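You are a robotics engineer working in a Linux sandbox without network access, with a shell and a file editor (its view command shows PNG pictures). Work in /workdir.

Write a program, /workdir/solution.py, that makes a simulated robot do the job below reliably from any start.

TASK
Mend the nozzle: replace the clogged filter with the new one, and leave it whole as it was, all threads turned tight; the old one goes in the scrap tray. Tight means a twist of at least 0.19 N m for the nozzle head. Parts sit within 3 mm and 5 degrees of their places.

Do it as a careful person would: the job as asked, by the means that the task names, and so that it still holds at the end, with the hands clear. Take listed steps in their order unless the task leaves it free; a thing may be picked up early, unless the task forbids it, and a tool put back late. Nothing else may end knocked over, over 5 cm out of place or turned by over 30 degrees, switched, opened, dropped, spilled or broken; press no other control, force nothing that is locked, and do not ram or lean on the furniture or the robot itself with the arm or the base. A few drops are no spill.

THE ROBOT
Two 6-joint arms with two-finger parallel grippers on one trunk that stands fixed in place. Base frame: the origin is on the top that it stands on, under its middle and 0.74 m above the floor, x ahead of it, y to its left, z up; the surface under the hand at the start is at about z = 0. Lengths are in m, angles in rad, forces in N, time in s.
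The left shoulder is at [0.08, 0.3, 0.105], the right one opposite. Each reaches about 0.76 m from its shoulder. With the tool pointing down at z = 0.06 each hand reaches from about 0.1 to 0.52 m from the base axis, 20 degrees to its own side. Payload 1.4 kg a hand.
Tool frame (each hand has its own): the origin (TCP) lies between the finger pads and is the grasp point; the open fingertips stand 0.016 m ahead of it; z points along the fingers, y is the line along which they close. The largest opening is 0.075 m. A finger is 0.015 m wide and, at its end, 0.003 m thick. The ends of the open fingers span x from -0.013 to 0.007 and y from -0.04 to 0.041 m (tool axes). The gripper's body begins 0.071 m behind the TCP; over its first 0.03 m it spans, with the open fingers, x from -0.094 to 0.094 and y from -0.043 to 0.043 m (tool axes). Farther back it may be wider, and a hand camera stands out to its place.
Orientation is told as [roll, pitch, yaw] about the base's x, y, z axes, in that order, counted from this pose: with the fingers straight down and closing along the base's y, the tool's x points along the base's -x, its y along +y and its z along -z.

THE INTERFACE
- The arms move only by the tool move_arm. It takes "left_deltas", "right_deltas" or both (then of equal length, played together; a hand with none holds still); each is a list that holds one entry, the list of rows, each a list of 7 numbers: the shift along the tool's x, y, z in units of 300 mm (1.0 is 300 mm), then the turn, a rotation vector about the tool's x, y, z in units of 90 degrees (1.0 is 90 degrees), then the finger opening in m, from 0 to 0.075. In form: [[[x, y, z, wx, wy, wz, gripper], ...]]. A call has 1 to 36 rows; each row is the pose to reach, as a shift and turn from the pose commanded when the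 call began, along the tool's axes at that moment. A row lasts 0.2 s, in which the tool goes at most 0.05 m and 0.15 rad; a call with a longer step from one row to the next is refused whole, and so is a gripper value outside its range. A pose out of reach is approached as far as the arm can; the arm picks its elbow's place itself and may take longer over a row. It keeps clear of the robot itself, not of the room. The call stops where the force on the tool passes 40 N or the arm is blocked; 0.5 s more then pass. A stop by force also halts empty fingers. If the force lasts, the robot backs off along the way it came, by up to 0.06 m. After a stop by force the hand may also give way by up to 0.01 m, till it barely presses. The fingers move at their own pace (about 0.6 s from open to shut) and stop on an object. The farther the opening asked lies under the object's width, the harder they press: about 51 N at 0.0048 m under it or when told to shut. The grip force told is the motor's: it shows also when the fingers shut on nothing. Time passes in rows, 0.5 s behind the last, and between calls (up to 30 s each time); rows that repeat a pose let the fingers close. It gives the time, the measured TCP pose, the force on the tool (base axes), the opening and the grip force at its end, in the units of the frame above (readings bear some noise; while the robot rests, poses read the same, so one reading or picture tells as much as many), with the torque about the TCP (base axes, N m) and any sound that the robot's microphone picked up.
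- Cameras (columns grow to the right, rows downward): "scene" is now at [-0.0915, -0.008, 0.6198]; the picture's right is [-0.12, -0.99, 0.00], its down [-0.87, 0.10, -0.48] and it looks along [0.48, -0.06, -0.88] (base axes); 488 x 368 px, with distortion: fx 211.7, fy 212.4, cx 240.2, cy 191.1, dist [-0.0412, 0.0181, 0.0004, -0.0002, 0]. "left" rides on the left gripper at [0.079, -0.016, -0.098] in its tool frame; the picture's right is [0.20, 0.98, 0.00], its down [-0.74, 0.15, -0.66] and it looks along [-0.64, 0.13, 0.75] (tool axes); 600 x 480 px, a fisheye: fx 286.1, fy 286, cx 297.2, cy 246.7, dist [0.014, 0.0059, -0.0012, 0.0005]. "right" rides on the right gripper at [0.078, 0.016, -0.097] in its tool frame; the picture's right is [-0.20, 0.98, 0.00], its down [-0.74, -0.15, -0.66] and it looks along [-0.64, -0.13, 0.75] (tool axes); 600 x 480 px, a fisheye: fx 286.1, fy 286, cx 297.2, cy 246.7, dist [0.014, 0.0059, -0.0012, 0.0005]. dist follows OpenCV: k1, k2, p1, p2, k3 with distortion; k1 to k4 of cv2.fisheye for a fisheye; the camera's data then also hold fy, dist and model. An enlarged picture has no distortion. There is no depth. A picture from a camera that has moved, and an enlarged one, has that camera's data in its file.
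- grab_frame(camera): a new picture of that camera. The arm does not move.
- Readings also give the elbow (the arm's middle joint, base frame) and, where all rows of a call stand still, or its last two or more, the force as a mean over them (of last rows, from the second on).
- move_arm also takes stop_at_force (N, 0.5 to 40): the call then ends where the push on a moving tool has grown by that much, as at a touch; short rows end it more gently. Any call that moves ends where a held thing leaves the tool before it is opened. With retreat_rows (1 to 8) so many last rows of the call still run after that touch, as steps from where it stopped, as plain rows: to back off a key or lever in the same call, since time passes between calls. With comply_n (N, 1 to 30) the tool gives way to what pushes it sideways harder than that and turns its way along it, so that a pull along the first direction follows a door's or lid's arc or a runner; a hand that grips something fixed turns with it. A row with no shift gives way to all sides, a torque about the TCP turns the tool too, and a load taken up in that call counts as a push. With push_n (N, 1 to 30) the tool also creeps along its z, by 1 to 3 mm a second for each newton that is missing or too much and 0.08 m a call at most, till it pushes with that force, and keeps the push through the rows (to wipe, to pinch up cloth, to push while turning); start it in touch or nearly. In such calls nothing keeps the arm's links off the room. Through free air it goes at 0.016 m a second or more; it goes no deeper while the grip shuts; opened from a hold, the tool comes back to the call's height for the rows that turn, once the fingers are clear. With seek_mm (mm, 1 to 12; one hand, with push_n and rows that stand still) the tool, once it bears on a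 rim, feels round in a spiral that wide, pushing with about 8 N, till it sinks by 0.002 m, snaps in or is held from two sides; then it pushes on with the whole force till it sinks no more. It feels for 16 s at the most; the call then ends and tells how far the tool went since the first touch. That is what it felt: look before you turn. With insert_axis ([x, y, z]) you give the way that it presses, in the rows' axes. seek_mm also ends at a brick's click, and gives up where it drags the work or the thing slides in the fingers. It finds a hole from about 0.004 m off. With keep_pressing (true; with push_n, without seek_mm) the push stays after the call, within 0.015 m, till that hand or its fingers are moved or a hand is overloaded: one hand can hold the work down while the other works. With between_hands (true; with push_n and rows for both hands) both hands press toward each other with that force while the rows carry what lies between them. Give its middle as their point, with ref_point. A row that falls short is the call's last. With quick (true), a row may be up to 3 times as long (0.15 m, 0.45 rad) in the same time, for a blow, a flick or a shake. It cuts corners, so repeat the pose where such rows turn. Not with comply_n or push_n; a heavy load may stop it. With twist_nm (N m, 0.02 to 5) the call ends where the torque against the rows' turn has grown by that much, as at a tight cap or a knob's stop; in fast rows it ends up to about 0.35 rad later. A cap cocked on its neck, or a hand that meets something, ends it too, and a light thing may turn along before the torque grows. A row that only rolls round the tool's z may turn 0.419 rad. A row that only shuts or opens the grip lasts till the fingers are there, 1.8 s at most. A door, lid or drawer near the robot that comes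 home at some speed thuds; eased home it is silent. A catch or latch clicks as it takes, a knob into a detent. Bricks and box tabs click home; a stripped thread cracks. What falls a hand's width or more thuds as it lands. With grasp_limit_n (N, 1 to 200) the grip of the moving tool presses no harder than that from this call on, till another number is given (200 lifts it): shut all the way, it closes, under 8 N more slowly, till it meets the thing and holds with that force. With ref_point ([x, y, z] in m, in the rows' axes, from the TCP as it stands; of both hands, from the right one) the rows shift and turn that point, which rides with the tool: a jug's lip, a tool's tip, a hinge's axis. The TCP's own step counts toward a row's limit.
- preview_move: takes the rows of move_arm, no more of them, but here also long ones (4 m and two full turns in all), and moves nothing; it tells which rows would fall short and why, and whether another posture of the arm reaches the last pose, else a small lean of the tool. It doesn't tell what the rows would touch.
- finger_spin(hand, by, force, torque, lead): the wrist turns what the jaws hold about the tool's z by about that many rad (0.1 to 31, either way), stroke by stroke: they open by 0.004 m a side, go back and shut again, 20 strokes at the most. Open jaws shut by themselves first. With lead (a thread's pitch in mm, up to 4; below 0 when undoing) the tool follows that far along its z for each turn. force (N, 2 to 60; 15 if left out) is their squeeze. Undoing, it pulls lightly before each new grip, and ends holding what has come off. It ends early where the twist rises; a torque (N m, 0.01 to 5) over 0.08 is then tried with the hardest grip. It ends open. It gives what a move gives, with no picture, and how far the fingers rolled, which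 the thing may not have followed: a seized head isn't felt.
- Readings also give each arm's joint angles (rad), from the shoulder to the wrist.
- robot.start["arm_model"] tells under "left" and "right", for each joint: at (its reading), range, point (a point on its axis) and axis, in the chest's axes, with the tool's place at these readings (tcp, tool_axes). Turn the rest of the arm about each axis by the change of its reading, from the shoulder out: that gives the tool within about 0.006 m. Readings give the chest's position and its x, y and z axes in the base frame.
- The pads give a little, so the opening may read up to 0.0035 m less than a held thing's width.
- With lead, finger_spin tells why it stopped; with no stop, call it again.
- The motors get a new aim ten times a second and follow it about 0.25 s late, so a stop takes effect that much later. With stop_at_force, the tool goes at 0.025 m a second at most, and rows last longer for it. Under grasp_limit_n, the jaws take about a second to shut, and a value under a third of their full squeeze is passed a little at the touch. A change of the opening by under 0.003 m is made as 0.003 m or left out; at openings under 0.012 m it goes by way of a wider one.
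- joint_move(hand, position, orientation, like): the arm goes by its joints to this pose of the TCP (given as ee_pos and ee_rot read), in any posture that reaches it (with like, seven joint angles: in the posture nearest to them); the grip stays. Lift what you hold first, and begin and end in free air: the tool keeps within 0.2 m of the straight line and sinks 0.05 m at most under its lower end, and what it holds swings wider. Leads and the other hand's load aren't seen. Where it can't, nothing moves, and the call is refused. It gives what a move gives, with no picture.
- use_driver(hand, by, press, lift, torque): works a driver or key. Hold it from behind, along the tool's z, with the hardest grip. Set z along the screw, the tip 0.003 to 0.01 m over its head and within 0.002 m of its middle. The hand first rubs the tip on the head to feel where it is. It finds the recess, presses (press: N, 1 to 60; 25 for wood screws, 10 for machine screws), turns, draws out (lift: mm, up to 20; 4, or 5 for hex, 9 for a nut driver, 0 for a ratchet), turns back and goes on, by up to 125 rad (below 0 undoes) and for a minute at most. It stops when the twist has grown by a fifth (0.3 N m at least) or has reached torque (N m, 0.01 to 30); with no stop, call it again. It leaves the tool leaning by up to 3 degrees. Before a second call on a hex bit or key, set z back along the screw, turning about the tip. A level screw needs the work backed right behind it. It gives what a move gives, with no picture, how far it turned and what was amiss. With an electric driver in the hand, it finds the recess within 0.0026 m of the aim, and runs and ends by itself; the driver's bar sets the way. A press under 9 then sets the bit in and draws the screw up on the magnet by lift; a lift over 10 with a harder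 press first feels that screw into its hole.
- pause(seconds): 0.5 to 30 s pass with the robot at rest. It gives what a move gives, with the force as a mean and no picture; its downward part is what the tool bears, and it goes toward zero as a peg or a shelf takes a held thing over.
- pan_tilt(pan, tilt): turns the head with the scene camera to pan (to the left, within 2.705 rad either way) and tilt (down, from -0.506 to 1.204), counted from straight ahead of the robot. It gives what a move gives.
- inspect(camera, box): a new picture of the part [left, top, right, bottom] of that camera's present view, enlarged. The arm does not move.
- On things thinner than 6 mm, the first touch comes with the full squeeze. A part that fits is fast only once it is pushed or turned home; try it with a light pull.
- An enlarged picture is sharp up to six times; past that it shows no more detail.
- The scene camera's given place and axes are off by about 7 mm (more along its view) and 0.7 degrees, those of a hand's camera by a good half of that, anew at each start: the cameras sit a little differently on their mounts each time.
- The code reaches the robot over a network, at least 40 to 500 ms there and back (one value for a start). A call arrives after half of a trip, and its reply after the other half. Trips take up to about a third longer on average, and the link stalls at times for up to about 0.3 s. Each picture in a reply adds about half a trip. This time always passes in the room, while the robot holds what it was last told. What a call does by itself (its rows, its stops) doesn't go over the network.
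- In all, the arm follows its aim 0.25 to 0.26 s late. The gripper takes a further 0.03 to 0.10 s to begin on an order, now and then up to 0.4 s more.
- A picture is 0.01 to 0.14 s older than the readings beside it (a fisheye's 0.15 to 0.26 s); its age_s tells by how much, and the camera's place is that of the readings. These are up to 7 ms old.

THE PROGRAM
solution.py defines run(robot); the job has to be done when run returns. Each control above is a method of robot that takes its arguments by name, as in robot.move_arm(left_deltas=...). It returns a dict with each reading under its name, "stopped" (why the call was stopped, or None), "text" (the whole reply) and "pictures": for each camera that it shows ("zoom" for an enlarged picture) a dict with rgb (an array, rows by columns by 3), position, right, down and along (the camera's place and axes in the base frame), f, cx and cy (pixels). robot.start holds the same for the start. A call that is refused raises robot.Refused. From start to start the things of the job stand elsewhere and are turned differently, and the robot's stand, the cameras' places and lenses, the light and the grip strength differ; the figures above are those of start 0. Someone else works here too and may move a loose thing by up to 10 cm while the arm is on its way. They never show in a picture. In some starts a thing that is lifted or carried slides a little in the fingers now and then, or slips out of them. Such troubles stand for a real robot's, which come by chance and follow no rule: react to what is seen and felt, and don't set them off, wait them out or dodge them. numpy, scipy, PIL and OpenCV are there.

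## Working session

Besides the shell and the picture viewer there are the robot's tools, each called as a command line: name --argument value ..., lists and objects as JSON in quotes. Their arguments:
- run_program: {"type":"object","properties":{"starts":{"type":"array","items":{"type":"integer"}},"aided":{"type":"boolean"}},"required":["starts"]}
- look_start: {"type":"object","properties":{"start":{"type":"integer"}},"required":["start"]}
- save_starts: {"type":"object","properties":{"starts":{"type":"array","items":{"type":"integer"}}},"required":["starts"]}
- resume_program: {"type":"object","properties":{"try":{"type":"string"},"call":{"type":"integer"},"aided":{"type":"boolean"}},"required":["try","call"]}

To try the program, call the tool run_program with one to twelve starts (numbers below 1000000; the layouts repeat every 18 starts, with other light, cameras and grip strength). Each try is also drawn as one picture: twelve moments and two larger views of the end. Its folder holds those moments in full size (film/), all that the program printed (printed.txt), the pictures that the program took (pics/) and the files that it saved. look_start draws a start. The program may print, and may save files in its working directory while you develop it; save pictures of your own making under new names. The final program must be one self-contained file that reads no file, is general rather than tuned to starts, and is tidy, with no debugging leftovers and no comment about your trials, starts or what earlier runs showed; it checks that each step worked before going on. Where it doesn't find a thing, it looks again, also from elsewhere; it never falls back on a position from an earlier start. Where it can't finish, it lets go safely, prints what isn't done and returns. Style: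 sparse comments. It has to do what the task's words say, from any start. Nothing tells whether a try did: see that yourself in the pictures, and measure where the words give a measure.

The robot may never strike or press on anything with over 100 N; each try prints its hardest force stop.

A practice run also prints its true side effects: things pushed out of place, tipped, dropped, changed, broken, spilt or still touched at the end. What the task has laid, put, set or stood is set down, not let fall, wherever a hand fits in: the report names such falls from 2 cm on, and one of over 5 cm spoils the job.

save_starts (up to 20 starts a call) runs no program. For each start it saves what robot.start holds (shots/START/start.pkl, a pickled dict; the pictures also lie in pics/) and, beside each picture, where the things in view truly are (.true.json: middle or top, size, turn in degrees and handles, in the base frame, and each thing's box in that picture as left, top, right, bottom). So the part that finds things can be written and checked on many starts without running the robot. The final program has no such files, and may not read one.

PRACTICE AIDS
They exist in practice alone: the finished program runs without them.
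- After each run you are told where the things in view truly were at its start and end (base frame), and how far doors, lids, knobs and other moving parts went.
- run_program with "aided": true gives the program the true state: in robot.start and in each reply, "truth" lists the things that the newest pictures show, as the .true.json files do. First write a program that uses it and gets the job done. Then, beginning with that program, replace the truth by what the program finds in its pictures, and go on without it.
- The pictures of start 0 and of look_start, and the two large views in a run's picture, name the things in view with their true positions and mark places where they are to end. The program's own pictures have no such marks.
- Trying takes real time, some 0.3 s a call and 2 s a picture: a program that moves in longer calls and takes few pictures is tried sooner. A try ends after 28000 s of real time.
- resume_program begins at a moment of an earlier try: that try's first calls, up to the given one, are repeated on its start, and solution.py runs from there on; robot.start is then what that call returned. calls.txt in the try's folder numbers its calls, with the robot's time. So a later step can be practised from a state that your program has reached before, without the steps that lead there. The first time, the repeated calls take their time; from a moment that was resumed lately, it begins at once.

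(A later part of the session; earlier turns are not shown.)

```bash
cd /workdir; cat src/e_bench.py
```

```text
class Thing:
    """Something of the job. Its place is the pose of its foot, or None while that is not known."""

    def __init__(self, name, model, radius, height, attitudes):
        self.name, self.model, self.radius, self.height, self.attitudes = name, model, radius, height, attitudes
        self.points = shell(solids_of(model), .004)
        self.sway = (.03, .03, .2)
        self.proofs = (.36, .5)  # how much of its outline has to show where it is expected, and in doubt
        self.place = self.last = None
        self.misses = 0

    def middle(self, T=None):
        return apply(self.place if T is None else T, self.height / 2 * UP)

    def solids(self, T=None):
        return [apply(self.place if T is None else T, corners) for corners in solids_of(self.model)]


class Part(Thing):
    """A round part, held at one of its waists (height, radius), and lying at one of its slants.

    It is lined up at the height gate over its seat, and rests so much play higher till it is screwed in."""

    def __init__(self, name, model, height, waists, leans, seat, gate, play=0., slants=(np.pi / 2,)):
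        super().__init__(name, model, waists[0][1], height, [pose()])
        self.waists, self.leans, self.seat, self.gate, self.play = waists, leans, seat, gate, play
        self.sway, self.proofs = (.06, .06, 1e-4), (.5, .62)
        for slant in slants:
            T = pose(turn=(0, slant, 0)) @ pose(-height / 2 * UP)
            self.attitudes += [pose(-self.lowest(T) * UP, yaw * UP) @ T for yaw in np.radians(np.arange(0, 360, 12))]
        self.lying, self.fallen = self.attitudes[1], False
        self.tipped = swung((self.radius, 0, 0), (0, np.arctan(2 * self.radius / height) / 3, 0))  # from here it rights itself

    def lowest(self, T):
        return apply(T, self.points)[:, 2].min()

    def breadth(self, held):
        """How wide it is between the pads, given its pose in the tool frame."""
        if abs(held[1, 2]) > .7:
            return self.height
        return 2 * min(self.waists, key=lambda waist: abs(waist[0] - apply(inv(held), PAD)[2]))[1]


def room(obstacles, points):
    return min(obstacles.query(points, distance_upper_bound=.03)[0].min(), .03)


class Bench:
    """What is known of the things, and how the hands move among them and look at them."""

    def __init__(self, robot):
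        self.robot = robot
        self.arms = self.left, self.right = Arm(robot, 'left'), Arm(robot, 'right')
        self.band = Part('heater band', band_model, .0443, [(.026, .0245)], (.3, .15, .45, .6), seat=.062, gate=.116)
        self.head = Part('nozzle head', head_model, .0654, [(.02, .02), (.009, .02), (.056, .009)], (0, .15, .3, .45, .6),
                         seat=.074, gate=.097, play=.006, slants=(np.pi / 2, 2.))
        self.filters = self.old, self.new = [
            Part(name, filter_model, .05, [(.042, .01), (.025, .01)], (.15, .3, .45, .6, 0), seat=.054, gate=.088)
            for name in ('clogged filter', 'new filter')]
        self.band.proofs, self.head.proofs = (.5, .82), (.58, .62)
        yaws = [pose(turn=yaw * UP) for yaw in np.radians(np.arange(-90, 90, 10))]
        self.fixture = Thing('nozzle', nozzle_model(3), .08, .14, yaws)
        self.tray = Thing('scrap tray', tray_model, .078, .03, yaws[:9])
        self.fixture.points = shell(solids_of(nozzle_model(0)), .004)
        self.tray.points = self.tray.points[abs(self.tray.points[:, :2]).max(1) > .051]
        self.band.points = shell(solids_of(terminal_model), .004)
        self.parts = [self.old, self.new, self.head, self.band]
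        self.things = [self.fixture, self.tray] + self.parts
        self.stack = [self.old, self.head, self.band]
        self.clutter = np.zeros((0, 3))
        self.random = np.random.default_rng(0)

    @property
    def nozzle(self):
        return self.fixture.place

    def set_nozzle(self, T):
        for part in self.stack:
            part.place = T @ (pose(part.seat * UP) if self.nozzle is None else inv(self.nozzle) @ part.place)
        self.fixture.place = T

    def top(self, apart=None):
        return max([MOUTH] + [part.seat + part.height for part in self.stack if part is not apart])

    def over_nozzle(self, point):
        return norm((point - self.nozzle[:3, 3])[:2]) < .03

    def over_tray(self, point):
        return self.tray.place is not None and abs(apply(inv(self.tray.place), point)[:2]).max() < .05

    def forget(self, thing):
        self.stack = [part for part in self.stack if part is not thing]
        if thing.place is not None:
            thing.place, thing.last = None, thing.place

    def note(self, thing, T):
        """Take down a thing's place; a part that sits true in the nozzle is counted to its stack."""
        self.forget(thing)
        thing.place, local = levelled(T) if thing is self.tray else T, inv(self.nozzle) @ T
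        offset = apply(local, thing.height * UP) - thing.height * UP
        if thing in self.parts and norm(offset[:2]) < .003 and tilt(local) < .1 and -.004 < offset[2] - thing.seat < .003 + thing.play:
            thing.place = self.nozzle @ pose(offset[2] * UP, heading(local[:3, 0]) * UP)
            self.stack = sorted(self.stack + [thing], key=self.parts.index)

    def standing(self):
        return [thing for thing in self.things if thing.place is not None]

    def obstacles(self, arm, apart=None):
        other = self.right if arm is self.left else self.left
        things = [apply(thing.place, thing.points) for thing in self.standing() if thing is not apart]
        body = [MAST_POINTS, SHOULDER_POINTS + arm.base, SHOULDER_POINTS + other.base, apply(other.tool, other.bulk())]
        return KDTree(np.vstack([self.clutter] + body + things))

    def ways(self, arm, ends):
        """Poses to go by from one end to the other: ever higher over the things, then by detours."""
        lows = [apply(T, arm.bulk())[:, 2].min() for T in ends]
        for level in (0, .085, .11, .14, .17, .2)[0 if norm(gap(*ends)[:2]) < .03 else 1:]:
            yield [arm.lifted(T, level - low) for T, low in zip(ends, lows) if low < level]
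        for T in ends * 150:
            first, last = (moved(end, self.random.uniform(0, .07) * UP) for end in ends)
            yield [first, moved(T, self.random.normal(.06 * UP, (.08, .08, .03)), self.random.normal(0, (.2, .2, .7))), last]

    def travel(self, arm, goal):
        """Go to a pose by the first way that keeps clear of everything; near its ends it need be no clearer than they are."""
        ends, end = (arm.target, goal), arm.reach(goal)
        points, obstacles = arm.bulk(), self.obstacles(arm)
        floor = min(apply(T, points)[:, 2].min() for T in ends) - .012
        spares = [room(obstacles, apply(T, points)) - .005 for T in ends]

        def clear(q):
            T = arm.forward(q)
            wanted = min(spare + max(norm(gap(T, E)[:3]) - .08, 0) / 2 for spare, E in zip(spares, ends))
            return room(obstacles, apply(T, points)) > min(wanted, .02) and apply(T, points)[:, 2].min() > floor

        for vias in self.ways(arm, ends):
            corners = [q for q in map(arm.solve, vias) if q is not None for _ in range(2)] + [end]
            if all(map(clear, arm.sweep([arm.aim] + corners))):
                arm.follow(corners)
                return
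        raise Trouble(f'there is no free way for the {arm.side} arm')

    def rest(self, arm):
        """Draw the hand back to its own side, out of the head camera's view of the work."""
        bearing = .8 * np.sign(arm.base[1])
        goal = grasp_pose(arm.base + .2 * toward(bearing) + .16 * UP, bearing, .1)
        if norm(gap(arm.target, goal)[:3]) > .02:
            self.travel(arm, goal)

    def bring_in(self, arm):
        """Make way for this arm, and get it ready for work."""
        self.rest(self.right if arm is self.left else self.left)
        if not arm.calibrated:
            self.calibrate_mount(arm)
            if arm is self.right and self.nozzle is not None:
                self.calibrate_joints(arm, .001)

    def overlook(self, arm, point, turn=0.):
        """Take the hand's camera high over a point, turned so far from the arm's own direction."""
        bearing = arm.bearing(point)
        spot = arm.base + max(norm((point - arm.base)[:2]), .19) * toward(bearing)
        self.travel(arm, arm.lifted(grasp_pose(spot + .17 * UP, bearing + turn), .01))
        if not arm.load:
            arm.open(WIDE)

    def calibrate_mount(self, arm):
        """Find how the camera sits on the hand, by the fingertips."""
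        shifts = np.vstack([grid(.011, .0015) + z * UP for z in np.arange(-.0105, .011, .0015)])
        for opening in (.04, .03, .052):
            arm.open(opening)
            view = arm.look(apply(arm.tool, PAD), .05)
            view.camera, view.masks = arm.mount, []
            model = fingertip_model(arm.width)
            T = pose(shifts[view.match(model, pose(), shifts, view.slopes(2.5)).argmax()])
            T, quality = view.fit(model, T, .006, .002, 6)
            if quality > .5:
                arm.mount, arm.calibrated = inv(T) @ arm.mount, True
                arm.open(WIDE)
                return
        raise Trouble(f'the {arm.side} camera does not show its fingertips')

    def calibrate_joints(self, arm, leeway):
        """Find the joints' errors by views of the nozzle, whose place may be off by the leeway; False if it is not there."""
        start, sights = levelled(self.nozzle), []
        for turn in (0, 1.4, -1.4, .7, -.7):
            if len(sights) < 3:
                self.overlook(arm, start[:3, 3], turn)
                seen = self.nozzle_from(arm, .035, .02, .06)
                if seen is not None:
                    sights.append((arm.joints, inv(arm.tool) @ seen @ pose(.05 * UP)))
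        if len(sights) < 2:
            return False

        def misses(x):
            nozzle = moved(start, (*x[9:11], .05), x[11] * UP)
            seen = [gap(nozzle, arm.chain(q + x[:6])[0] @ pose(turn=x[6:9]) @ T) for q, T in sights]
            return np.r_[np.ravel(seen / np.repeat([.0007, .007], 3)), x / np.repeat([.03, .006, leeway, 2.5 * leeway], [6, 3, 2, 1])]

        x = least_squares(misses, np.zeros(12), loss='soft_l1', x_scale=.01, jac='3-point').x
        arm.offsets, arm.mount = x[:6], pose(turn=x[6:9]) @ arm.mount
        self.set_nozzle(moved(start, (*x[9:11], 0), x[11] * UP))
        return True

    def nozzle_from(self, arm, span, shift, turn):
        view = arm.look(self.nozzle[:3, 3] + .05 * UP, .105)
        T, quality = view.locate(nozzle_model(len(self.stack)), [levelled(self.nozzle)], span, shift, turn)[0]
        return T if quality > .45 else None

    def see_nozzle(self, arm):
        T = self.nozzle_from(arm, .01, .005, .012)
        if T is not None:
            self.set_nozzle(T)

    def bore_empty(self, view):
        """Whether the far side of the bore shows as a dark wall under a bright rim."""
        away = heading(self.nozzle[:3, 3] - view.camera[:3, 3])
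        arc = np.array([toward(away + angle) for angle in np.linspace(-.9, .9, 15)])
        wall, rim = (view.shades(apply(self.nozzle, MOUTH * UP) + radius * arc) for radius in (.0075, .012))
        return np.quantile(rim / (wall + 1), .2) > 1.35

    def plausible(self, view, obstacles, part, T):
        """Whether a part could rest so; a filter must have its own shade, and not be the other one."""
        if part in self.filters:
            other = self.old if part is self.new else self.new
            if other.place is not None and norm(other.middle() - part.middle(T)) < .017:
                return False
            image, body = view.image[::3, ::3] + 1, view.cover(part.solids(T))[::3, ::3]
            shade, tint = (values[body] / np.median(values) for values in (image.mean(2), image[..., 0] / image[..., 2]))
            if not body.any() or (np.quantile(shade, .25) > .6 if part is self.old else np.quantile(shade, .25) < .4 or np.median(tint) > 1.3):
                return False
        return part.lowest(T) > -.009 and (part.lowest(T) < .011 or room(obstacles, apply(T, part.points)) < .008)

    def see(self, arm, thing, guesses, span, doubt=False):
        """Look for a thing round these guesses, and note its place if it shows; in doubt, more proof is needed."""
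        small = thing in self.parts
        at_nozzle = small and self.over_nozzle(thing.middle(guesses[0]))
        if at_nozzle:
            before = self.nozzle
            self.see_nozzle(arm)
            guesses = [self.nozzle @ inv(before) @ T for T in guesses]
        middle = np.mean([thing.middle(T) for T in guesses], axis=0)
        view, obstacles = arm.look(middle, np.hypot(thing.radius, thing.height / 2) + .012 + span), self.obstacles(arm, thing)
        if at_nozzle and thing in self.filters and self.bore_empty(view):
            return False

        def plausible(T):
            return not (doubt and small) or self.plausible(view, obstacles, thing, T)

        T, proof = view.search(thing, guesses, span, plausible)
        if at_nozzle:
            view.masks += [apply(self.nozzle, BORE)] * (thing in self.filters)
            seat = self.nozzle @ pose((thing.seat + thing.play / 2) * UP, heading((inv(self.nozzle) @ T)[:3, 0]) * UP)
            seat = view.fit(thing.model, seat, (.0003, .0003, .004), (.005, .005, 1e-4), 13)[0]
            seated = view.proof(thing.model, seat) * plausible(seat)
            T, proof = (seat, seated) if seated > proof - .07 else (T, proof)
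        elif small and tilt(T) > .3:
            ray, height = thing.middle(T) - view.camera[:3, 3], thing.lowest(T) - .004 * self.over_tray(thing.middle(T))
            T = moved(T, -height * ray / ray[2]) if abs(height) < -.009 * ray[2] / norm(ray) else T
        if proof > thing.proofs[doubt and not (at_nozzle and thing is self.band)]:
            self.note(thing, T)
            return True
        return False

    def confirm(self, arm, thing, span):
        if not self.see(arm, thing, [thing.place], span):
            self.forget(thing)
            raise Trouble(f'the {thing.name} is not where it was')

    def see_load(self, arm):
        """Note how the load sits in the fingers now, if it shows; it may have slid and swung between the pads."""
        part, tool, held = arm.load, arm.tool, arm.held

        def model(eye):
            return [(apply(held, corners), colour) for corners, colour in part.model(apply(inv(held), eye))]

        view = arm.look(part.middle(tool @ held), .055)
        view.masks = []
        freedom = (.004, .002, .004), (.03, .08, .03)
        T, quality = view.fit(model, tool, *freedom, 9)
        if quality < .78:
            guesses = [tool @ swung(PAD, (0, angle, 0)) for angle in np.arange(-6, 7) * .12]
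            slid = view.locate(model, guesses, .02, *freedom, axes=tool[:3, [0, 2, 1]])[0]
            T, quality = slid if slid[1] > quality + .03 else (T, quality)
        if quality > .5:
            arm.held = inv(tool) @ T @ held
        return quality > .5

    def see_terminal(self, arm):
        """Note which way the band's terminal points, by a look from the side; True if it shows."""
        band = self.band
        for turn in (-1.7, 1.7, -.6, .6):
            self.overlook(arm, band.middle(), turn)
            self.confirm(arm, band, .015)
            view = arm.look(band.middle(), .045)
            T = view.fit(band_model, band.place, .002, (.02, .02, 1e-4), 9)[0]
            guesses = [spun(T, angle) for angle in np.arange(-52, 53) * .06]
            T, quality = view.locate(terminal_model, guesses, 0, 1e-4, (1e-3, 1e-3, .1), blur=3.)[0]
            if quality > .4:
                band.place = spun(band.place, heading((inv(band.place) @ T)[:3, 0]))
                return True
        return False
```

```bash
cd /workdir; cat src/a_geometry.py src/b_models.py src/c_vision.py
```

```text
"""Replace the clogged filter of the nozzle and put the nozzle together again."""
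from contextlib import suppress
from functools import cached_property

import cv2
import numpy as np
from numpy.linalg import inv, norm
from scipy.optimize import least_squares
from scipy.spatial import ConvexHull, KDTree

UP = np.array([0., 0., 1.])
AROUND = np.arange(-15, 16) * .2


def pose(place=(0, 0, 0), turn=(0, 0, 0)):
    T = np.eye(4)
    T[:3, :3] = cv2.Rodrigues(np.array(turn, float))[0]
    T[:3, 3] = place
    return T


def rotvec(R):
    return cv2.Rodrigues(np.array(R, float))[0][:, 0]


def apply(T, points):
    return np.asarray(points, float) @ T[:3, :3].T + T[:3, 3]


def gap(A, B):
    """Shift and turn from pose A to pose B, along the base's axes."""
    return np.r_[B[:3, 3] - A[:3, 3], rotvec(B[:3, :3] @ A[:3, :3].T)]


def moved(T, shift, turn=(0, 0, 0)):
    S = pose(turn=turn) @ T
    S[:3, 3] = T[:3, 3] + shift
    return S


def spun(T, angle):
    return T @ pose(turn=angle * UP)


def swung(point, turn):
    """The motion that turns about a point."""
    return pose(point, turn) @ pose(-np.asarray(point))


def wrap(angle):
    return (angle + np.pi) % (2 * np.pi) - np.pi


def heading(vector):
    return np.arctan2(vector[1], vector[0])


def toward(angle):
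    return np.array([np.cos(angle), np.sin(angle), 0])


def tilt(T):
    return np.arccos(np.clip(T[2, 2], -1, 1))


def levelled(T, height=0.):
    return pose((*T[:2, 3], height), heading(T[:3, 0]) * UP)


def grid(span, step):
    line = np.arange(-int(span / step), int(span / step) + 1) * step
    return box(line, line, (0,))


def ring(radius, z, x=0., y=0., n=64):
    a = np.arange(n) * 2 * np.pi / n
    return np.c_[x + radius * np.cos(a), y + radius * np.sin(a), np.full(n, z)]


def box(xs, ys, zs):
    return np.array([(x, y, z) for x in xs for y in ys for z in zs], float)


def hull(profile, **options):
    return np.vstack([ring(radius, z, **options) for radius, z in profile])


def bevelled(x, y, foot, top, bevel):
    return np.vstack([box((a - x, x - a), (b - y, y - b), (foot + c, top - c))
                      for a, b, c in bevel * (1 - np.eye(3))])


def shell(solids, step):
    """Points all over the faces of convex solids."""
    points = []
    for corners in solids:
        if np.ptp(corners, axis=0).all():
            planes = ConvexHull(corners).equations
            cells = box(*(np.linspace(a, b, int((b - a) / step) + 2) for a, b in zip(corners.min(0), corners.max(0))))
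            depths = cells @ planes[:, :3].T + planes[:, 3]
            depth, normal = depths.max(1), planes[depths.argmax(1), :3]
            points.append((cells - depth[:, None] * normal)[abs(depth) < step / 2])
    return np.vstack(points)


# A model lists convex solids from back to front, as seen from the eye; one without a colour only hides others.
PLAIN, BLUE, GOLD, RED, DARK, LIGHT = np.array([(0, 0, 0), (-1, 0, 1), (1, 0, -1), (.5, -1, -1), (-1, -1, -1), (1, 1, 2)], float)


def end_face(eye, height, *circles):
    """Circles on whichever end of a round part shows."""
    return [(ring(radius, height * (eye[2] > 0)), colour) for radius, colour in circles if not 0 < eye[2] < height]


def band_model(eye):
    return [(hull([(.0245, 0), (.0245, .0443)]), GOLD)] + end_face(eye, .0443, (.0245, GOLD), (.0204, DARK))


def terminal_model(eye):
    band = [(band_model(eye)[0][0], None)]
    terminal = [(bevelled(.0045, .009, .012, .0337, .001) + (.0275, 0, 0), LIGHT)]
    return band + terminal if eye[0] > .025 else terminal + band


def head_model(eye):
    solids = [(hull([(.02, 0), (.02, .0339)]), PLAIN), (hull([(.02, .0339), (.009, .0469)]), PLAIN),
              (hull([(.009, .0469), (.0086, .0605), (.0034, .0654)]), PLAIN)]
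    if eye[2] > .034:
        return solids + [(ring(.0014, .0654), DARK)] * bool(eye[2] > .1)
    return solids[::-1] + end_face(eye, .034, (.02, PLAIN), (.0165, DARK))


def filter_model(eye):
    body = hull([(.0089, 0), (.01, .0011), (.01, .0489), (.0089, .05)])
    return [(body, PLAIN)] + end_face(eye, .05, (.0089, PLAIN))


def tray_model(eye):
    corners = [hull([(.0065, .0005), (.0065, .0295)], x=x, y=y, n=16) for x in (-.0485, .0485) for y in (-.0485, .0485)]
    return [(np.vstack(corners), RED)]


def fixture_model(eye):
    solids = [(bevelled(.0448, .065, 0, .012, .0011), BLUE)]
    for x in (-.0302, .0302):
        for y in (-.05235, .05235):
            solids += [(hull([(.0084, .012), (.0084, .0133)], x=x, y=y, n=32), PLAIN),
                       (hull([(.007, .0136), (.0065, .019)], x=x, y=y, n=12), None)]
    solids += [(box((-.01, .01), (.03, .047), (.017, .036)), None), (bevelled(.0361, .0361, .01, .0408, .003), BLUE)]
    if eye[0] < -.05:
        solids += [(box((-.0367,), (-.0314, .0314), (.02, .0345)), PLAIN)]
    return solids + [(hull([(.0291, .041), (.0291, .0605)], n=6), PLAIN)]


MOUTH = .083  # height of the filter's bore
BORE = hull([(.0108, .05), (.0108, MOUTH)])


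def nozzle_model(count):
    """The fixture with the first so many of filter, head and band on it."""
    collar = [(hull([(.02, .062), (.02, .074)]), PLAIN)]
    boss = [(hull([(.016, .074), (.016, .081), (.0135, MOUTH)]), PLAIN), (ring(.011, MOUTH), PLAIN)]
    head, band = ([(corners + seat * UP, colour) for corners, colour in model(UP)]
                  for model, seat in ((head_model, .074), (band_model, .062)))
    top = [collar + boss, collar + boss + [(hull([(.0105, MOUTH), (.0105, .104)]), None)], collar + head, band + head[2:]]
    return lambda eye: fixture_model(eye) + top[count]


def solids_of(model):
    return [corners for corners, _ in model(UP)]


def jaws(opening, sections):
    """Both fingers in the tool frame, from sections of (z, span in x, span outward from the pad)."""
    return [np.vstack([box(xs, side * (opening / 2 + np.array(ys)), (z,)) for z, xs, ys in sections])
            for side in (-1, 1)]


def fingertip_model(opening):
    tips = jaws(opening, [(.016, (-.0046, .0062), (0, .0028)), (-.003, (-.02155, .0063), (0, .00615))])
    roots = jaws(opening, [(-.002, (-.0215, .0073), (0, .007)), (-.023, (-.042, .008), (0, .018))])
    return lambda eye: [(tips[0], DARK), (roots[0], None), (tips[1], DARK), (roots[1], None)]


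FINGER = [(.0165, (-.005, .007), (0, .0035)), (-.003, (-.023, .007), (0, .007)),
          (-.045, (-.065, .01), (0, .033)), (-.07, (-.065, .01), (0, .033))]
FINGER_POINTS = shell([jaws(0, FINGER[i:i + 2])[1] for i in range(3)], .005)
WRIST = [box((-.097, .097), (-.045, .045), (-.068, -.12)), hull([(.06, -.1), (.06, -.27)], x=-.045)]
FOOT = box((-.04, .04), (-.105, .105), (0, .022))
WRIST_POINTS = shell(WRIST, .014)
MAST_POINTS = shell([hull([(.05, 0), (.05, .03)]), hull([(.03, 0), (.03, .4)])], .008)
SHOULDER_POINTS = shell([FOOT * (1.15, 1.08, 1.3), hull([(.055, 0), (.075, .1), (.06, .15), (.02, .175)])], .008)


class View:
    """A picture without distortion, with the camera's pose, in which the outlines of models are found."""

    def __init__(self, picture, camera=None, masks=()):
        self.rgb = picture['rgb']
        self.size = np.array(self.rgb.shape[1::-1])
        self.camera = camera_pose(picture) if camera is None else camera
        self.f, self.centre = picture['f'], np.array([picture['cx'], picture['cy']])
        self.masks = list(masks)

    @cached_property
    def image(self):
        return cv2.GaussianBlur(self.rgb.astype(np.float32), (0, 0), .9)

    def pixels(self, points):
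        local = (points - self.camera[:3, 3]) @ self.camera[:3, :3]
        return self.f * local[..., :2] / np.maximum(local[..., 2:], 1e-3) + self.centre

    def inside(self, uv, border=4):
        return ((uv > border) & (uv < self.size - 1 - border)).all(-1)

    def shades(self, points):
        return cv2.remap(self.image, self.pixels(points)[None].astype(np.float32), None, cv2.INTER_LINEAR)[0].mean(1)

    def paint(self, canvas, points, value):
        corners = np.clip(self.pixels(points), -3000, 3000) * 16
        cv2.fillConvexPoly(canvas, cv2.convexHull(corners.round().astype(np.int32)), value, shift=4)

    def cover(self, solids):
        """The pixels that these solids take up."""
        canvas = np.zeros(self.rgb.shape[:2], np.uint8)
        for corners in solids:
            self.paint(canvas, corners, 1)
        return canvas > 0

    def outline(self, model, T, step=4.):
        """Visible outline points of a model, their normals in the picture and the change of colour there."""
        model = model(apply(inv(T), self.camera[:3, 3]))
        order = np.zeros(self.rgb.shape[:2], np.uint8)
        found = []
        for k, (corners, _) in enumerate(model, 1):
            uv = self.pixels(apply(T, corners))
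            i = cv2.convexHull(uv.astype(np.float32), returnPoints=False)[:, 0]
            i = np.r_[i, i[0]]
            sides = np.diff(uv[i], axis=0)
            lengths = norm(sides, axis=1)
            run = np.r_[0, np.cumsum(lengths)]
            at = np.arange(step / 2, min(run[-1], 6000), step)
            j = np.searchsorted(run, at) - 1
            part = ((at - run[j]) / lengths[j])[:, None]
            points = corners[i[j]] * (1 - part) + corners[i[j + 1]] * part
            found.append(np.c_[points, sides[j, ::-1] * [1, -1] / lengths[j, None], np.full(len(j), k)])
            self.paint(order, apply(T, corners), k)
        for corners in self.masks:
            self.paint(order, corners, len(model) + 1)
        found = np.vstack(found)
        uv = self.pixels(apply(T, found[:, :3]))
        found, uv = found[self.inside(uv)], uv[self.inside(uv)]
        points, normals, solid = found[:, :3], found[:, 3:5], found[:, 5].astype(int)
        inner, outer = (order[tuple((uv + side * normals).round().astype(int).T[::-1])] for side in (-2, 2))
        colours = [None] + [colour for _, colour in model] + [None]
        drawn = np.array([colour is not None for colour in colours])
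        colours = np.array([PLAIN if colour is None else colour for colour in colours])
        seen = drawn[solid] & (inner <= solid) & (outer < solid)
        change = colours[outer] - colours[solid]
        change /= np.maximum(norm(change, axis=1, keepdims=True), 1e-6)
        return points[seen], normals[seen], change[seen]

    def edges(self, uv, normals, change, reach):
        """Distance along each normal to the likeliest edge, and that edge's strength."""
        t = np.arange(-reach - 1, reach + 1.1, .5)
        profile = 0
        for side in (-1.5, 0, 1.5):
            line = (uv + side * normals[:, ::-1] * [1, -1])[:, None] + t[:, None] * normals[:, None]
            profile += cv2.remap(self.image, line.astype(np.float32), None, cv2.INTER_LINEAR,
                                 borderMode=cv2.BORDER_REPLICATE) / 3
        slope = (profile[:, 2:] - profile[:, :-2]) / (profile.mean((1, 2), keepdims=True) + 15)
        g = np.where(change.any(1)[:, None], 1.4 * (slope * change[:, None]).sum(2), norm(slope, axis=2) / 1.7)
        peak = (g[:, 1:-1] >= g[:, :-2]) & (g[:, 1:-1] > g[:, 2:])
        worth = np.sqrt(np.maximum(g[:, 1:-1], 0)) * np.exp(-(t[2:-2] / reach) ** 2) * peak
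        i, j = np.arange(len(uv)), worth.argmax(1) + 1
        a, b, c = g[i, j - 1], g[i, j], g[i, j + 1]
        fine = np.clip(.25 * (a - c) / np.minimum(a - 2 * b + c, -1e-9), -.5, .5)
        return t[j + 1] + fine, np.where(worth.max(1) > 0, b, 0)

    def fit(self, model, T, shift, turn, reach):
        """Pose that lays the outline on the picture's edges, and the share of the outline that agrees.

        shift and turn tell how far the given pose may be off along its own axes, reach how far in pixels."""
        start, x = T, np.zeros(6)
        firmness = np.r_[np.broadcast_to(shift, 3), np.broadcast_to(turn, 3)] ** -2.
        for reach in [r for r in (18, 13, 9, 6, 4, 3, 2, 2) if r <= reach]:
            points, normals, change = self.outline(model, T)
            if len(points) < 15:
                return T, 0.
            uv = self.pixels(apply(T, points))
            offset, strength = self.edges(uv, normals, change, reach)
            goal = (uv * normals).sum(1) + offset

            def miss(x):
                return (self.pixels(apply(start @ pose(x[:3], x[3:]), points)) * normals).sum(1) - goal

            for softness in (2, 3, 4, 4):
                r = miss(x)
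                J = np.array([(miss(x + 1e-5 * e) - r) / 1e-5 for e in np.eye(6)]).T
                w = np.clip(strength / .03, 0, 1) ** 2 / (1 + (r / max(reach / softness, .8)) ** 2) ** 2 / 4
                x = x - np.linalg.solve(J.T @ (J * w[:, None]) + np.diag(firmness), J.T @ (w * r) + firmness * x)
            T = start @ pose(x[:3], x[3:])
        return T, float(np.sum((abs(miss(x)) < 1.2) & (strength > .012)) / max(len(points), 30))

    def slopes(self, blur):
        image = cv2.GaussianBlur(self.image, (0, 0), blur)
        level = cv2.GaussianBlur(image.mean(2), (0, 0), 3 * blur)[..., None] + 15
        return [cv2.Sobel(image, cv2.CV_32F, i, 1 - i) / 8 * blur / level for i in (1, 0)]

    @cached_property
    def fine_slopes(self):
        return self.slopes(1.)

    def match(self, model, T, shifts, slopes):
        """For each shift of the model, how much of its outline runs along edges."""
        points, normals, change = self.outline(model, T, 5.)
        if len(points) < 12:
            return np.zeros(len(shifts))
        across, along = resolved(slopes, self.pixels(apply(T, points) + shifts[:, None]), normals)
        g = np.where(change.any(1), 1.4 * (across * change).sum(2), (norm(across, axis=2) - norm(along, axis=2)) / 1.7)
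        return (g / (abs(g) + .02)).sum(1) / max(len(points), 25)

    def locate(self, model, guesses, span, shift, turn, blur=4., tries=4, axes=np.eye(3)):
        """Slide the model from each guess in the plane of two axes, and fit the likeliest; best first."""
        scale = norm(guesses[0][:3, 3] - self.camera[:3, 3]) / self.f
        shifts, slopes = grid(span, max(blur * scale, span / 25)) @ axes.T, self.slopes(blur)
        scores = np.array([self.match(model, T, shifts, slopes) for T in guesses])
        starts = [moved(guesses[i], shifts[scores[i].argmax()]) for i in np.argsort(-scores.max(1))[:tries]]
        fits = [self.fit(model, T, shift, turn, reach * blur) for T in starts for reach in (1.5, 4.5)]
        return sorted(fits, key=lambda fit: -fit[1])

    def proof(self, model, T):
        """The share of a model's outline along which edges run."""
        points, normals, change = self.outline(model, T)
        if len(points) < 15:
            return 0.
        uv = self.pixels(apply(T, points))
        offset, strength = self.edges(uv, normals, change, 2)
        across, along = (norm(slope[0], axis=1) for slope in resolved(self.fine_slopes, uv[None], normals))
        return np.sum((abs(offset) < 1.2) & (strength > .012) & (across > 2 * along)) / max(len(points), 30)

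    def search(self, thing, guesses, span, plausible):
        """The best proven pose of a thing near these guesses, and its proof; weak fits are shaken and tried again."""
        def judged(T):
            return T, self.proof(thing.model, T) * plausible(T)

        fits = [judged(T) for T, _ in self.locate(thing.model, guesses, span, .008, thing.sway, tries=16)]
        random = np.random.default_rng(0)
        for attempt in range(80):
            fits.sort(key=lambda fit: -fit[1])
            if fits[0][1] > .8:
                break
            T = fits[attempt % min(4, len(fits)) * (attempt < 50)][0]
            ray = thing.middle(T) - self.camera[:3, 3]
            shift = random.normal(0, .003, 3) + random.normal(0, .006) * ray / norm(ray)
            T = moved(swung(thing.middle(T), random.normal(0, 1.5, 3) * min(thing.sway[:2])) @ T, shift)
            fits.append(judged(self.fit(thing.model, T, .008, thing.sway, 9)[0]))
        return max(fits, key=lambda fit: fit[1])


def resolved(slopes, uv, normals):
    """The picture's slopes at outline points, across the outline and along it."""
    gx, gy = (cv2.remap(slope, uv.astype(np.float32), None, cv2.INTER_LINEAR) for slope in slopes)
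    nx, ny = normals.T[:, :, None].astype(np.float32)
    return gx * nx + gy * ny, gx * ny - gy * nx


def share(mask, region):
    return mask[region].sum() / (region.sum() + 1)


def camera_pose(picture):
    axes = np.c_[picture['right'], picture['down'], picture['along']]
    return pose(picture['position'], rotvec(axes))
```

```bash
cd /workdir; cat src/d_arm.py; cat dev/cands.py dev/drop.py dev/relay.py build.sh dev/ed.py dev/steps.py
```

```text
class Trouble(Exception):
    """A step went wrong."""


JOINTS = [0, 1, 3, 4, 5, 6]
FRICTION = np.array([.005, .012, .009, .0095, .0105, .009])  # how far each joint trails its command
PAD = np.array([-.001, 0, .008])  # where a held part's axis runs between the pads
WIDE, SHUT = .075, .002


def grasp_pose(point, yaw, lean=0.):
    """Tool pose with the pads at this point, the fingers leaning toward the heading yaw."""
    return pose(point, yaw * UP) @ pose(turn=(0, np.pi - lean, 0)) @ pose(-PAD)


class Arm:
    """One arm. Poses are true ones: its readings, corrected by what its camera has shown."""

    def __init__(self, robot, side):
        self.robot, self.side, self.reading = robot, side, robot.start
        model, chest = robot.start['arm_model'][side], np.array(robot.start['chest position'])
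        axes, points, self.zero, self.limits = (np.array(model[key])[JOINTS] for key in ('axis', 'point', 'at', 'range'))
        self.axes, self.points = axes / norm(axes, axis=1, keepdims=True), points + chest
        self.screws = np.array([np.r_[np.c_[np.cross(np.eye(3), axis), np.cross(point, axis)], np.zeros((1, 4))]
                                for axis, point in zip(self.axes, self.points)])
        self.home = pose(model['tcp'] + chest, rotvec(np.transpose(model['tool_axes'])))
        self.base = self.points[0] * [1, 1, 0]
        self.offsets, self.sag = np.zeros(6), np.zeros(6)
        self.aim = self.command = self.joints
        self.opening = WIDE
        self.lens = robot.start['pictures'][side]
        self.mount = inv(self.tool) @ camera_pose(self.lens)
        self.calibrated = False
        self.load = self.held = self.gripped = None
        self.shunned = []  # joint angles that it failed to get to

    @property
    def joints(self):
        return np.array(self.reading[self.side + '_joint angles'])[JOINTS]

    @property
    def width(self):
        return self.reading[self.side + '_grip_width']

    @property
    def twist(self):
        return self.reading[self.side + '_wrist_torque'][2]

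    @property
    def tool(self):
        return self.forward(self.joints)

    @property
    def target(self):
        return self.forward(self.aim)

    def chain(self, q):
        """Tool pose and Jacobian by the arm's own model."""
        angles = (q - self.zero)[:, None, None]
        links = np.eye(4) + np.sin(angles) * self.screws + (1 - np.cos(angles)) * self.screws @ self.screws
        for i in range(1, 6):
            links[i] = links[i - 1] @ links[i]
        T = links[5] @ self.home
        axes, points = (np.einsum('nij,nj->ni', links[:, :3, :3], vectors) for vectors in (self.axes, self.points))
        return T, np.hstack([np.cross(axes, T[:3, 3] - points - links[:, :3, 3]), axes]).T

    def forward(self, q):
        return self.chain(q + self.offsets)[0]

    def bearing(self, point):
        return heading(point - self.base)

    def solve(self, T, margin=.07):
        """Joint angles that reach a pose with room to spare, or None."""
        bearing, sign = self.bearing(T[:3, 3]), self.axes[0, 2]
        q = np.array([sign * bearing, .3, 1.5, 1., 1.57, -sign * wrap(heading(T[:3, 1]) - np.pi / 2 - bearing)])
        for _ in range(20):
            F, J = self.chain(q + self.offsets)
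            miss = gap(F, T)
            if abs(miss).max() < 5e-5:
                free = (q > self.limits[:, 0] + margin).all() and (q < self.limits[:, 1] - margin).all()
                return q if free and q[2] > 7 * margin else None
            step = np.linalg.solve(J.T @ J + 1e-5 * np.eye(6), J.T @ miss)
            q = q + step * min(1, .5 / abs(step).max())
        return None

    def reach(self, T):
        q = self.solve(T, .02)
        if q is None:
            raise Trouble(f'a pose is out of reach of the {self.side} arm')
        return q

    def lifted(self, T, rise):
        """The pose so much higher, leant outward and drawn in as far as the reach demands; failing that, less high."""
        outward = toward(self.bearing(T[:3, 3]))
        for inward in np.arange(0, .3, .03):
            for lean in np.arange(0, .45, .05):
                S = moved(T, rise * UP - inward * outward, lean * np.cross(outward, UP))
                if self.solve(S) is not None:
                    return S
        return self.lifted(T, rise - .02) if rise > .02 else T

    def fan(self, T):
        """An upright pose, spun every way that faces away from this arm."""
        return [spun(T, self.bearing(T[:3, 3]) - heading(T[:3, 0]) + yaw) for yaw in AROUND if abs(yaw) < 1.7]

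    def sweep(self, corners):
        """Joint angles, row by row, of a move by the joints."""
        path = []
        for start, goal in zip(corners, corners[1:]):
            count = max(norm(gap(self.forward(start), self.forward(goal))[:3]) / .025, abs(goal - start).max() / .135, 1)
            while True:
                leg = np.linspace(start, goal, int(np.ceil(count)) + 1)
                poses = [self.chain(q)[0] for q in leg]
                if all(norm(d[:3]) < .04 and norm(d[3:]) < .145 for d in map(gap, poses, poses[1:])):
                    break
                count *= 1.2
            path += list(leg[1:])
        return path

    def send(self, commands, **options):
        """Command these joint angles in turn; True if a stop that was asked for ended it."""
        path = self.sweep([self.command] + commands)
        for i in range(0, len(path), 34):
            part = path[i:i + 34]
            back = inv(self.chain(self.command)[0])
            steps = [back @ self.chain(q)[0] for q in part + part[-1:] * 2]
            rows = [np.r_[D[:3, 3] / .3, rotvec(D[:3, :3]) * 2 / np.pi, self.opening].tolist() for D in steps]
            self.reading = self.robot.move_arm(**{self.side + '_deltas': [rows]}, **options)
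            self.command, stopped = part[-1], self.reading['stopped']
            short = any('out of reach' in name for name in self.reading)
            if stopped or short:
                self.shunned += [self.aim] * short
                self.aim, self.command, self.sag = self.joints, self.joints, np.zeros(6)
            if self.load and self.width < self.gripped - .003:
                part, self.load = self.load, None
                part.fallen = True
                raise Trouble(f'the {part.name} slipped from the fingers')
            if short or stopped and 'twist_nm' not in options:
                raise Trouble(f'the {self.side} arm did not get there: {stopped or "out of reach"}')
            if stopped:
                return True
        return False

    def follow(self, corners, **options):
        """Move through these joint angles, leading each joint by its friction."""
        ways = np.diff([self.joints] + corners, axis=0)
        ways[0] *= abs(ways[0]) > .0015
        self.aim = corners[-1]
        return self.send(list(corners + self.sag + FRICTION * np.clip(ways / 3e-4, -1, 1)), **options)

    def straight(self, T, step=.012):
        start, goal = self.target, self.reach(T)
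        way = gap(start, T)
        count = int(max(norm(way[:3]) / step, norm(way[3:]) / .1)) + 1
        corners = [self.solve(moved(start, *np.split(way * i / count, 2)), 0) for i in range(1, count)]
        self.follow([q for q in corners if q is not None] + [goal])

    def settle(self, T, within=.001):
        """Go to a pose through free air, and learn the joints' sag till the readings agree; False if held up."""
        if abs(gap(self.target, T)).max() > 2e-4:
            self.straight(T)
        known = self.sag
        for _ in range(7):
            miss = gap(self.tool, T)
            if norm(miss[:2]) < within and abs(miss[2]) < 1.5 * within and norm(miss[3:]) < 12 * within:
                return True
            short = self.aim - self.joints
            self.sag = self.sag + np.sign(short) * np.maximum(abs(short) - .002, abs(short) / 2)
            self.follow([self.aim])
            if norm(gap(self.forward(self.aim + known), self.forward(self.aim + self.sag))[:3]) > .025:
                break
        free = norm(gap(self.tool, T)[:3]) < .004
        self.sag = self.sag if free else known
        return free

    def lower(self, T, lag=.005):
        """Go down to a pose and on till the load bears; tells how far above the pose that was."""
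        for height in np.arange(self.tool[2, 3] - T[2, 3], -.018, -.004)[1:]:
            self.straight(moved(T, height * UP))
            if self.tool[2, 3] - self.target[2, 3] > lag:
                break
        return self.tool[2, 3] - T[2, 3]

    def shut(self, force):
        self.opening = 0.
        self.send([self.command], grasp_limit_n=force)
        self.gripped = self.width

    def open(self, opening):
        """Let up any push, then set the fingers."""
        if not self.opening:
            self.load = None
            self.follow([self.joints])
        if self.opening != min(opening, WIDE):
            self.opening = min(opening, WIDE)
            self.send([self.command])

    def bulk(self, opening=None):
        """Points on the hand in the tool frame: at this opening, or as it is with its load."""
        finger = FINGER_POINTS + (0, (opening or self.width) / 2, 0)
        load = [apply(self.held, self.load.points)] if self.load and not opening else []
        return np.vstack([finger, finger * (1, -1, 1), WRIST_POINTS] + load)

    def solids(self):
        """Rough solids round the foot, the upper arm, the forearm and the hand."""
        ball = hull([(.028, -.028), (.04, 0), (.028, .028)], n=12)
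        elbow, wrist = self.reading[self.side + '_elbow'], apply(self.tool, (-.045, 0, -.22))
        joints = ball + self.base, ball + self.points[1], 1.5 * ball + elbow, ball + wrist
        hand = [apply(self.tool, solid) for solid in jaws(self.width, FINGER) + WRIST]
        return [np.vstack(link) for link in zip(joints, joints[1:])] + hand + [FOOT + self.base]

    def look(self, point, radius):
        """An enlarged picture from the hand's camera of the ball round this point."""
        tool, lens = self.tool, self.lens
        local = apply(inv(tool @ self.mount), point)
        middle = lens['f'] * np.arctan2(norm(local[:2]), local[2]) * local[:2] / norm(local[:2])
        half = np.clip(lens['f'] * radius / norm(local), 50, 200)
        middle = np.clip(middle + [lens['cx'], lens['cy']], half, np.array(lens['rgb'].shape[1::-1]) - half)
        reply = self.robot.inspect(camera=self.side, box=np.r_[middle - half, middle + half].astype(int).tolist())
        hidden = [apply(tool, finger) for finger in jaws(self.width + .0005, FINGER)]
        if self.load:
            hidden += self.load.solids(tool @ self.held)
        return View(reply['pictures']['zoom'], tool @ self.mount, hidden)
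exec(open('/workdir/dev/pics.py').read().split("if __name__=='__main__':\n    ims")[0])
import time
NM={'filter':'new filter'}
def surveys(D):
    G=[]
    for e in D['log']:
        if 'survey' in e['stack'] and e['kind']=='grab_frame': G.append([e])
        elif 'survey' in e['stack'] and e['kind']=='inspect': G[-1].append(e)
    return G
def planof(D,J,g,bare=None):
    rd=([e['reply'] for e in D['log'][:g[0]['n']] if 'left_elbow' in e['reply']])[-1]; old=[(a.reading,a.offsets) for a in J.arms]
    for a in J.arms:
        o=[e['offsets'] for e in D['log'][:g[0]['n']] if e.get('side')==a.side]; a.reading=rd
        if o: a.offsets=o[-1]
    m=J.left.solids()+J.right.solids(); V=[viewof(e) for e in g[1:]]
    for a,(x,y) in zip(J.arms,old): a.reading,a.offsets=x,y
    for v in V: v.masks=m
    return Plan(V,bare)
def one(r):
    D=logof(r); out=[]
    class R: start=D['start']
    G=surveys(D); seen=set(); J=Job(R); bare=J.bare
    tn=[t for t in D['start']['truth'] if t['name']=='nozzle head'][0]['centre']
    first=planof(D,J,G[0])
    for g in G:
        n=g[-1]['n']; k=[i for i,s in enumerate(D['steps']) if s['n0']<n<=s['n1']][0]; s=D['steps'][k]
        if g is G[0]: k=2; s=D['steps'][2]
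        if not s['name'].startswith('find') or s['places']['nozzle'] is None: continue
        for t in J.things:
            t.place=s['places'][t.name]; L=[x['places'][t.name] for x in D['steps'][:k+1] if x['places'][t.name] is not None]; t.last=L[-1] if L else None
        thing=[t for t in J.things if s['name']=='find '+t.name][0]; thing.place=None
        tr=[t for t in g[0]['reply'].get('truth',[]) if NM.get(t['name'],t['name'])==thing.name and 'centre' in t]
        c=np.array(tr[0]['centre'])+np.r_[J.nozzle[:2,3]-tn[:2],0] if tr else np.zeros(3)
        key=(thing.name,tuple((c/.02).round()))
        if key in seen: continue
        seen.add(key); t0=time.time()
        J.first=first; J.plan=planof(D,J,g,~first.taken) if g is not G[0] else first
        C=J.candidates(J.plan,thing)
        out.append(f"{r[2:]}:{n} {thing.name[:4]} {I(c*1000)} d={[int(1000*norm((thing.middle(T)-c)[:2])) for T in C]} {time.time()-t0:.0f}s")
    return out
def I(v): return '['+' '.join(f'{x:.0f}' for x in v)+']'
if __name__=='__main__':
    from multiprocessing import Pool
    rs=[p.split('/')[-2]+'/../'+p.split('/')[-2] for p in []] or [p.split('/')[-2] for p in sorted(sum((glob.glob(f'/workdir/runs/{a}*/log.pkl') for a in sys.argv[1:]),[]))]
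    with Pool(2) as P:
        for o in P.imap(one,rs): print(' | '.join(x.replace('_start','/') for x in o),flush=True)


_P = .35
_send2, _plan = Arm.send, {}
def _sd(s, commands, **k):
    if 'rng' not in _plan: _plan['rng'] = np.random.default_rng(int(s.robot.start['pictures']['scene']['rgb'].sum()))
    rng, st = _plan['rng'], _stack()
    if s.load and 'withdraw' not in st:
        key = (s.load.name, 'mount' in _plan['step'])
        if key not in _plan: _plan[key] = rng.choice(['lift', 'travel', 'travel', 'line_up']) if rng.random() < _P else None
        if _plan[key] and (_plan[key] in st or _plan[key] == 'line_up' and 'set_down' in st and 'settle' in st):
            _plan[key] = None
            path = s.sweep([s.command] + commands); part = s.load
            _send2(s, path[:rng.integers(len(path)) + 1]); s.aim = s.joints
            print('DROP', s.robot.n, part.name, ((s.tool @ s.held)[:3, 3] * 1000).round().astype(int))
            s.load, s.opening = None, min(s.width + .012, WIDE); _send2(s, [s.command]); s.load, s.opening = part, 0.
            return _send2(s, [s.command])
    return _send2(s, commands, **k)
Arm.send = _sd
_at2 = Job.attempt
def _ad(s, step, *a):
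    _plan['step'] = step.__name__
    return _at2(s, step, *a)
Job.attempt = _ad


_tp = Job.tray_places
def _tpl(s, arm, *a):
    if 'relay' not in _plan: _plan['relay'] = bool(int(s.robot.start['pictures']['left']['rgb'].sum()) % 5 < 2); print('RELAY' * _plan['relay'], end='')
    return [[]] if _plan['relay'] and arm is s.left else _tp(s, arm, *a)
Job.tray_places = _tpl
#!/bin/bash
# build.sh [dev files...] : solution.py = src pieces + optional dev tails
cd /workdir; cat src/[a-z]_*.py "$@" > solution.py; python -m py_compile solution.py && wc -l solution.py
def sub(f,a,b,n=1):
    f='/workdir/src/'+[x for x in __import__('os').listdir('/workdir/src') if x.startswith(f)][0]
    s=open(f).read(); assert s.count(a)>=1,(f,a); open(f,'w').write(s.replace(a,b) if n==0 else s.replace(a,b,n))
def between(f,a,b,new):
    f='/workdir/src/'+[x for x in __import__('os').listdir('/workdir/src') if x.startswith(f)][0]
    s=open(f).read(); i=s.index(a); j=s.index(b,i) if b else len(s); open(f,'w').write(s[:i]+new+s[j:])
exec(open('/workdir/dev/show.py').read().split("if __name__")[0])
for r in sys.argv[1:]:
    D=load(r); print(r)
    for s in D['steps']:
        print(f"  {s['n0']}-{s['n1']} t{s['t']:.0f} cpu{s['cpu']:.0f}",s['name'],[x[:4] for x in s['stack']],{k[:4]+k[-2:]:(None if v is None else (v[:3,3]*1000).round().astype(int).tolist()+[round(tilt(v),2)]) for k,v in s['places'].items() if k.split()[-1] in s['name']},'' if s['terminal'] is None else round(s['terminal'],3))
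```

```bash
cd /workdir; export OMP_NUM_THREADS=1; ls runs | grep ^028; python dev/steps.py 028_start63 | cut -c1-170 | head -30; cat dev/pics.py dev/show.py
```

```text
028_start60
028_start61
028_start62
028_start63
028_start64
028_start65
028_start66
028_start67
028_start68
028_start69
028_start70
028_start71
028_start63
  0-28 t66 cpu59 find nozzle ['clog', 'nozz', 'heat'] {'nozzle': None} 
  28-30 t80 cpu10 find scrap tray ['clog', 'nozz', 'heat'] {'scraay': None} 
  30-32 t111 cpu35 find new filter ['clog', 'nozz', 'heat'] {'cloger': [312, 106, 54, np.float64(0.0)], 'new er': None} 
  32-36 t123 cpu12 note_terminal ['clog', 'nozz', 'heat'] {} -0.008
  36-64 t199 cpu30 park heater band ['clog', 'nozz'] {'heatnd': [312, 108, 63, np.float64(0.0)]} -0.008
  64-136 t422 cpu17 park nozzle head ['clog'] {'nozzle': [311, 105, 0, np.float64(0.0)], 'nozzad': [312, 105, 74, np.float64(0.0)]} -0.008
  136-165 t481 cpu16 scrap [] {} -0.008
  165-187 t524 cpu14 scrap [] {} -0.008
  187-209 t563 cpu9 scrap [] {} -0.008
  209-237 t609 cpu7 scrap [] {} -0.008
  237-266 t657 cpu8 scrap [] {} -0.008
  266-289 t698 cpu10 scrap [] {} -0.008
  289-311 t736 cpu8 scrap [] {} -0.008
  311-333 t775 cpu9 scrap [] {} -0.008
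  333-356 t815 cpu9 scrap [] {} -0.008
  356-378 t852 cpu8 scrap [] {} -0.008
  378-400 t891 cpu9 scrap [] {} -0.008
  400-423 t931 cpu9 scrap [] {} -0.008
  423-445 t970 cpu9 scrap [] {} -0.008
  445-468 t1009 cpu8 scrap [] {} -0.008
  468-492 t1049 cpu7 scrap [] {} -0.008
  492-515 t1090 cpu10 scrap [] {} -0.008
  515-539 t1131 cpu9 scrap [] {} -0.008
  539-568 t1179 cpu9 scrap [] {} -0.008
  568-590 t1216 cpu7 scrap [] {} -0.008
  590-612 t1257 cpu11 scrap [] {} -0.008
  612-640 t1303 cpu8 scrap [] {} -0.008
  640-662 t1339 cpu7 scrap [] {} -0.008
  662-685 t1380 cpu10 scrap [] {} -0.008
exec(open('/workdir/dev/lib.py').read())
def logof(r): return pickle.load(open(glob.glob(f'/workdir/runs/{r}*/log.pkl')[0],'rb'))
def viewof(e,camera=None,masks=None):
    p=dict(e['pic']); p['rgb']=cv2.imdecode(p['jpg'],1); return View(p,e['camera'] if camera is None else camera,e['masks'] if masks is None else masks)
def drawn(e):
    im=bright(viewof(e).rgb); best={}
    for f in e['fits']:
        if f['name'] not in best or f['q']>best[f['name']]['q']: best[f['name']]=f
    for f in list(best.values())[-1:]: im=overlay(viewof(e,f['camera'],f['masks']),lambda eye:f['solids'],f['T'],im)
    cv2.putText(im,f"{e['n']} "+' '.join(f"{k[:4]} {f['q']:.2f}" for k,f in best.items()),(4,24),0,.8,(255,255,0),2); return im
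if __name__=='__main__':
    ims=[]
    for a in sys.argv[3:]:
        r,ns=a.split(':'); D=logof(r)
        for part in ns.split(','):
            lo,hi=(int(x) for x in (part.split('-')*2)[:2])
            ims+=[drawn(e) for e in D['log'] if lo<=e['n']<=hi and 'pic' in e]
    tile(ims,int(sys.argv[1]),'/workdir/m1.png',int(sys.argv[2])); print(len(ims))
import sys,pickle,glob,numpy as np
np.set_printoptions(precision=1,suppress=True,linewidth=220)
exec(open('/workdir/src/a_geometry.py').read())
def load(r): return pickle.load(open(glob.glob(f'/workdir/runs/{r}*/log.pkl')[0],'rb'))
def I(v): return '['+' '.join(f'{x:.0f}' for x in v)+']'
def F(v): return '['+' '.join(f'{x:.1f}' for x in v)+']'
if __name__=='__main__':
    D=load(sys.argv[1]); a,b=(int(x) for x in sys.argv[2:4]); held=None
    for e in D['log']:
        if 'tool' in e: held=e['held']
        if not a<=e['n']<=b: continue
        r=e['reply']; st='<'.join([x for x in e['stack'] if x not in('follow','send','straight','call','mend','run','look','attempt','nozzle_from')][:2])
        if 'tool' in e:
            s=e['side']; g=gap(e['goal'],e['tool'])*1000
            print(e['n'],s[0],st,I(e['tool'][:3,3]*1000),'e',F(g[:3]),I(g[3:]),'F',I(r[s+'_ft_force']),'w',round(r[s+'_grip_width']*1000,1),('foot'+F((e['tool']@held)[:3,3]*1000)) if held is not None else '',(r['stopped'] or '')[:90])
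        else:
            o=''
            if e.get('fits'):
                f=max(e['fits'],key=lambda f:f['q']); T=f['T']@held if 'see_load' in e['stack'] and held is not None else f['T']
                o=f"{f['name'][:6]} {f['q']:.2f} {F(T[:3,3]*1000)} up{I(T[:2,2]*1000)} yaw{np.degrees(heading(T[:3,0])):.0f}"
            print(e['n'],st,o,*[f"| {I(np.array(t['centre'])*1000)} y{t['yaw']} t{t['tilt']}" for t in r.get('truth',[]) if t['name'] in sys.argv[4:] and 'centre' in t])
```

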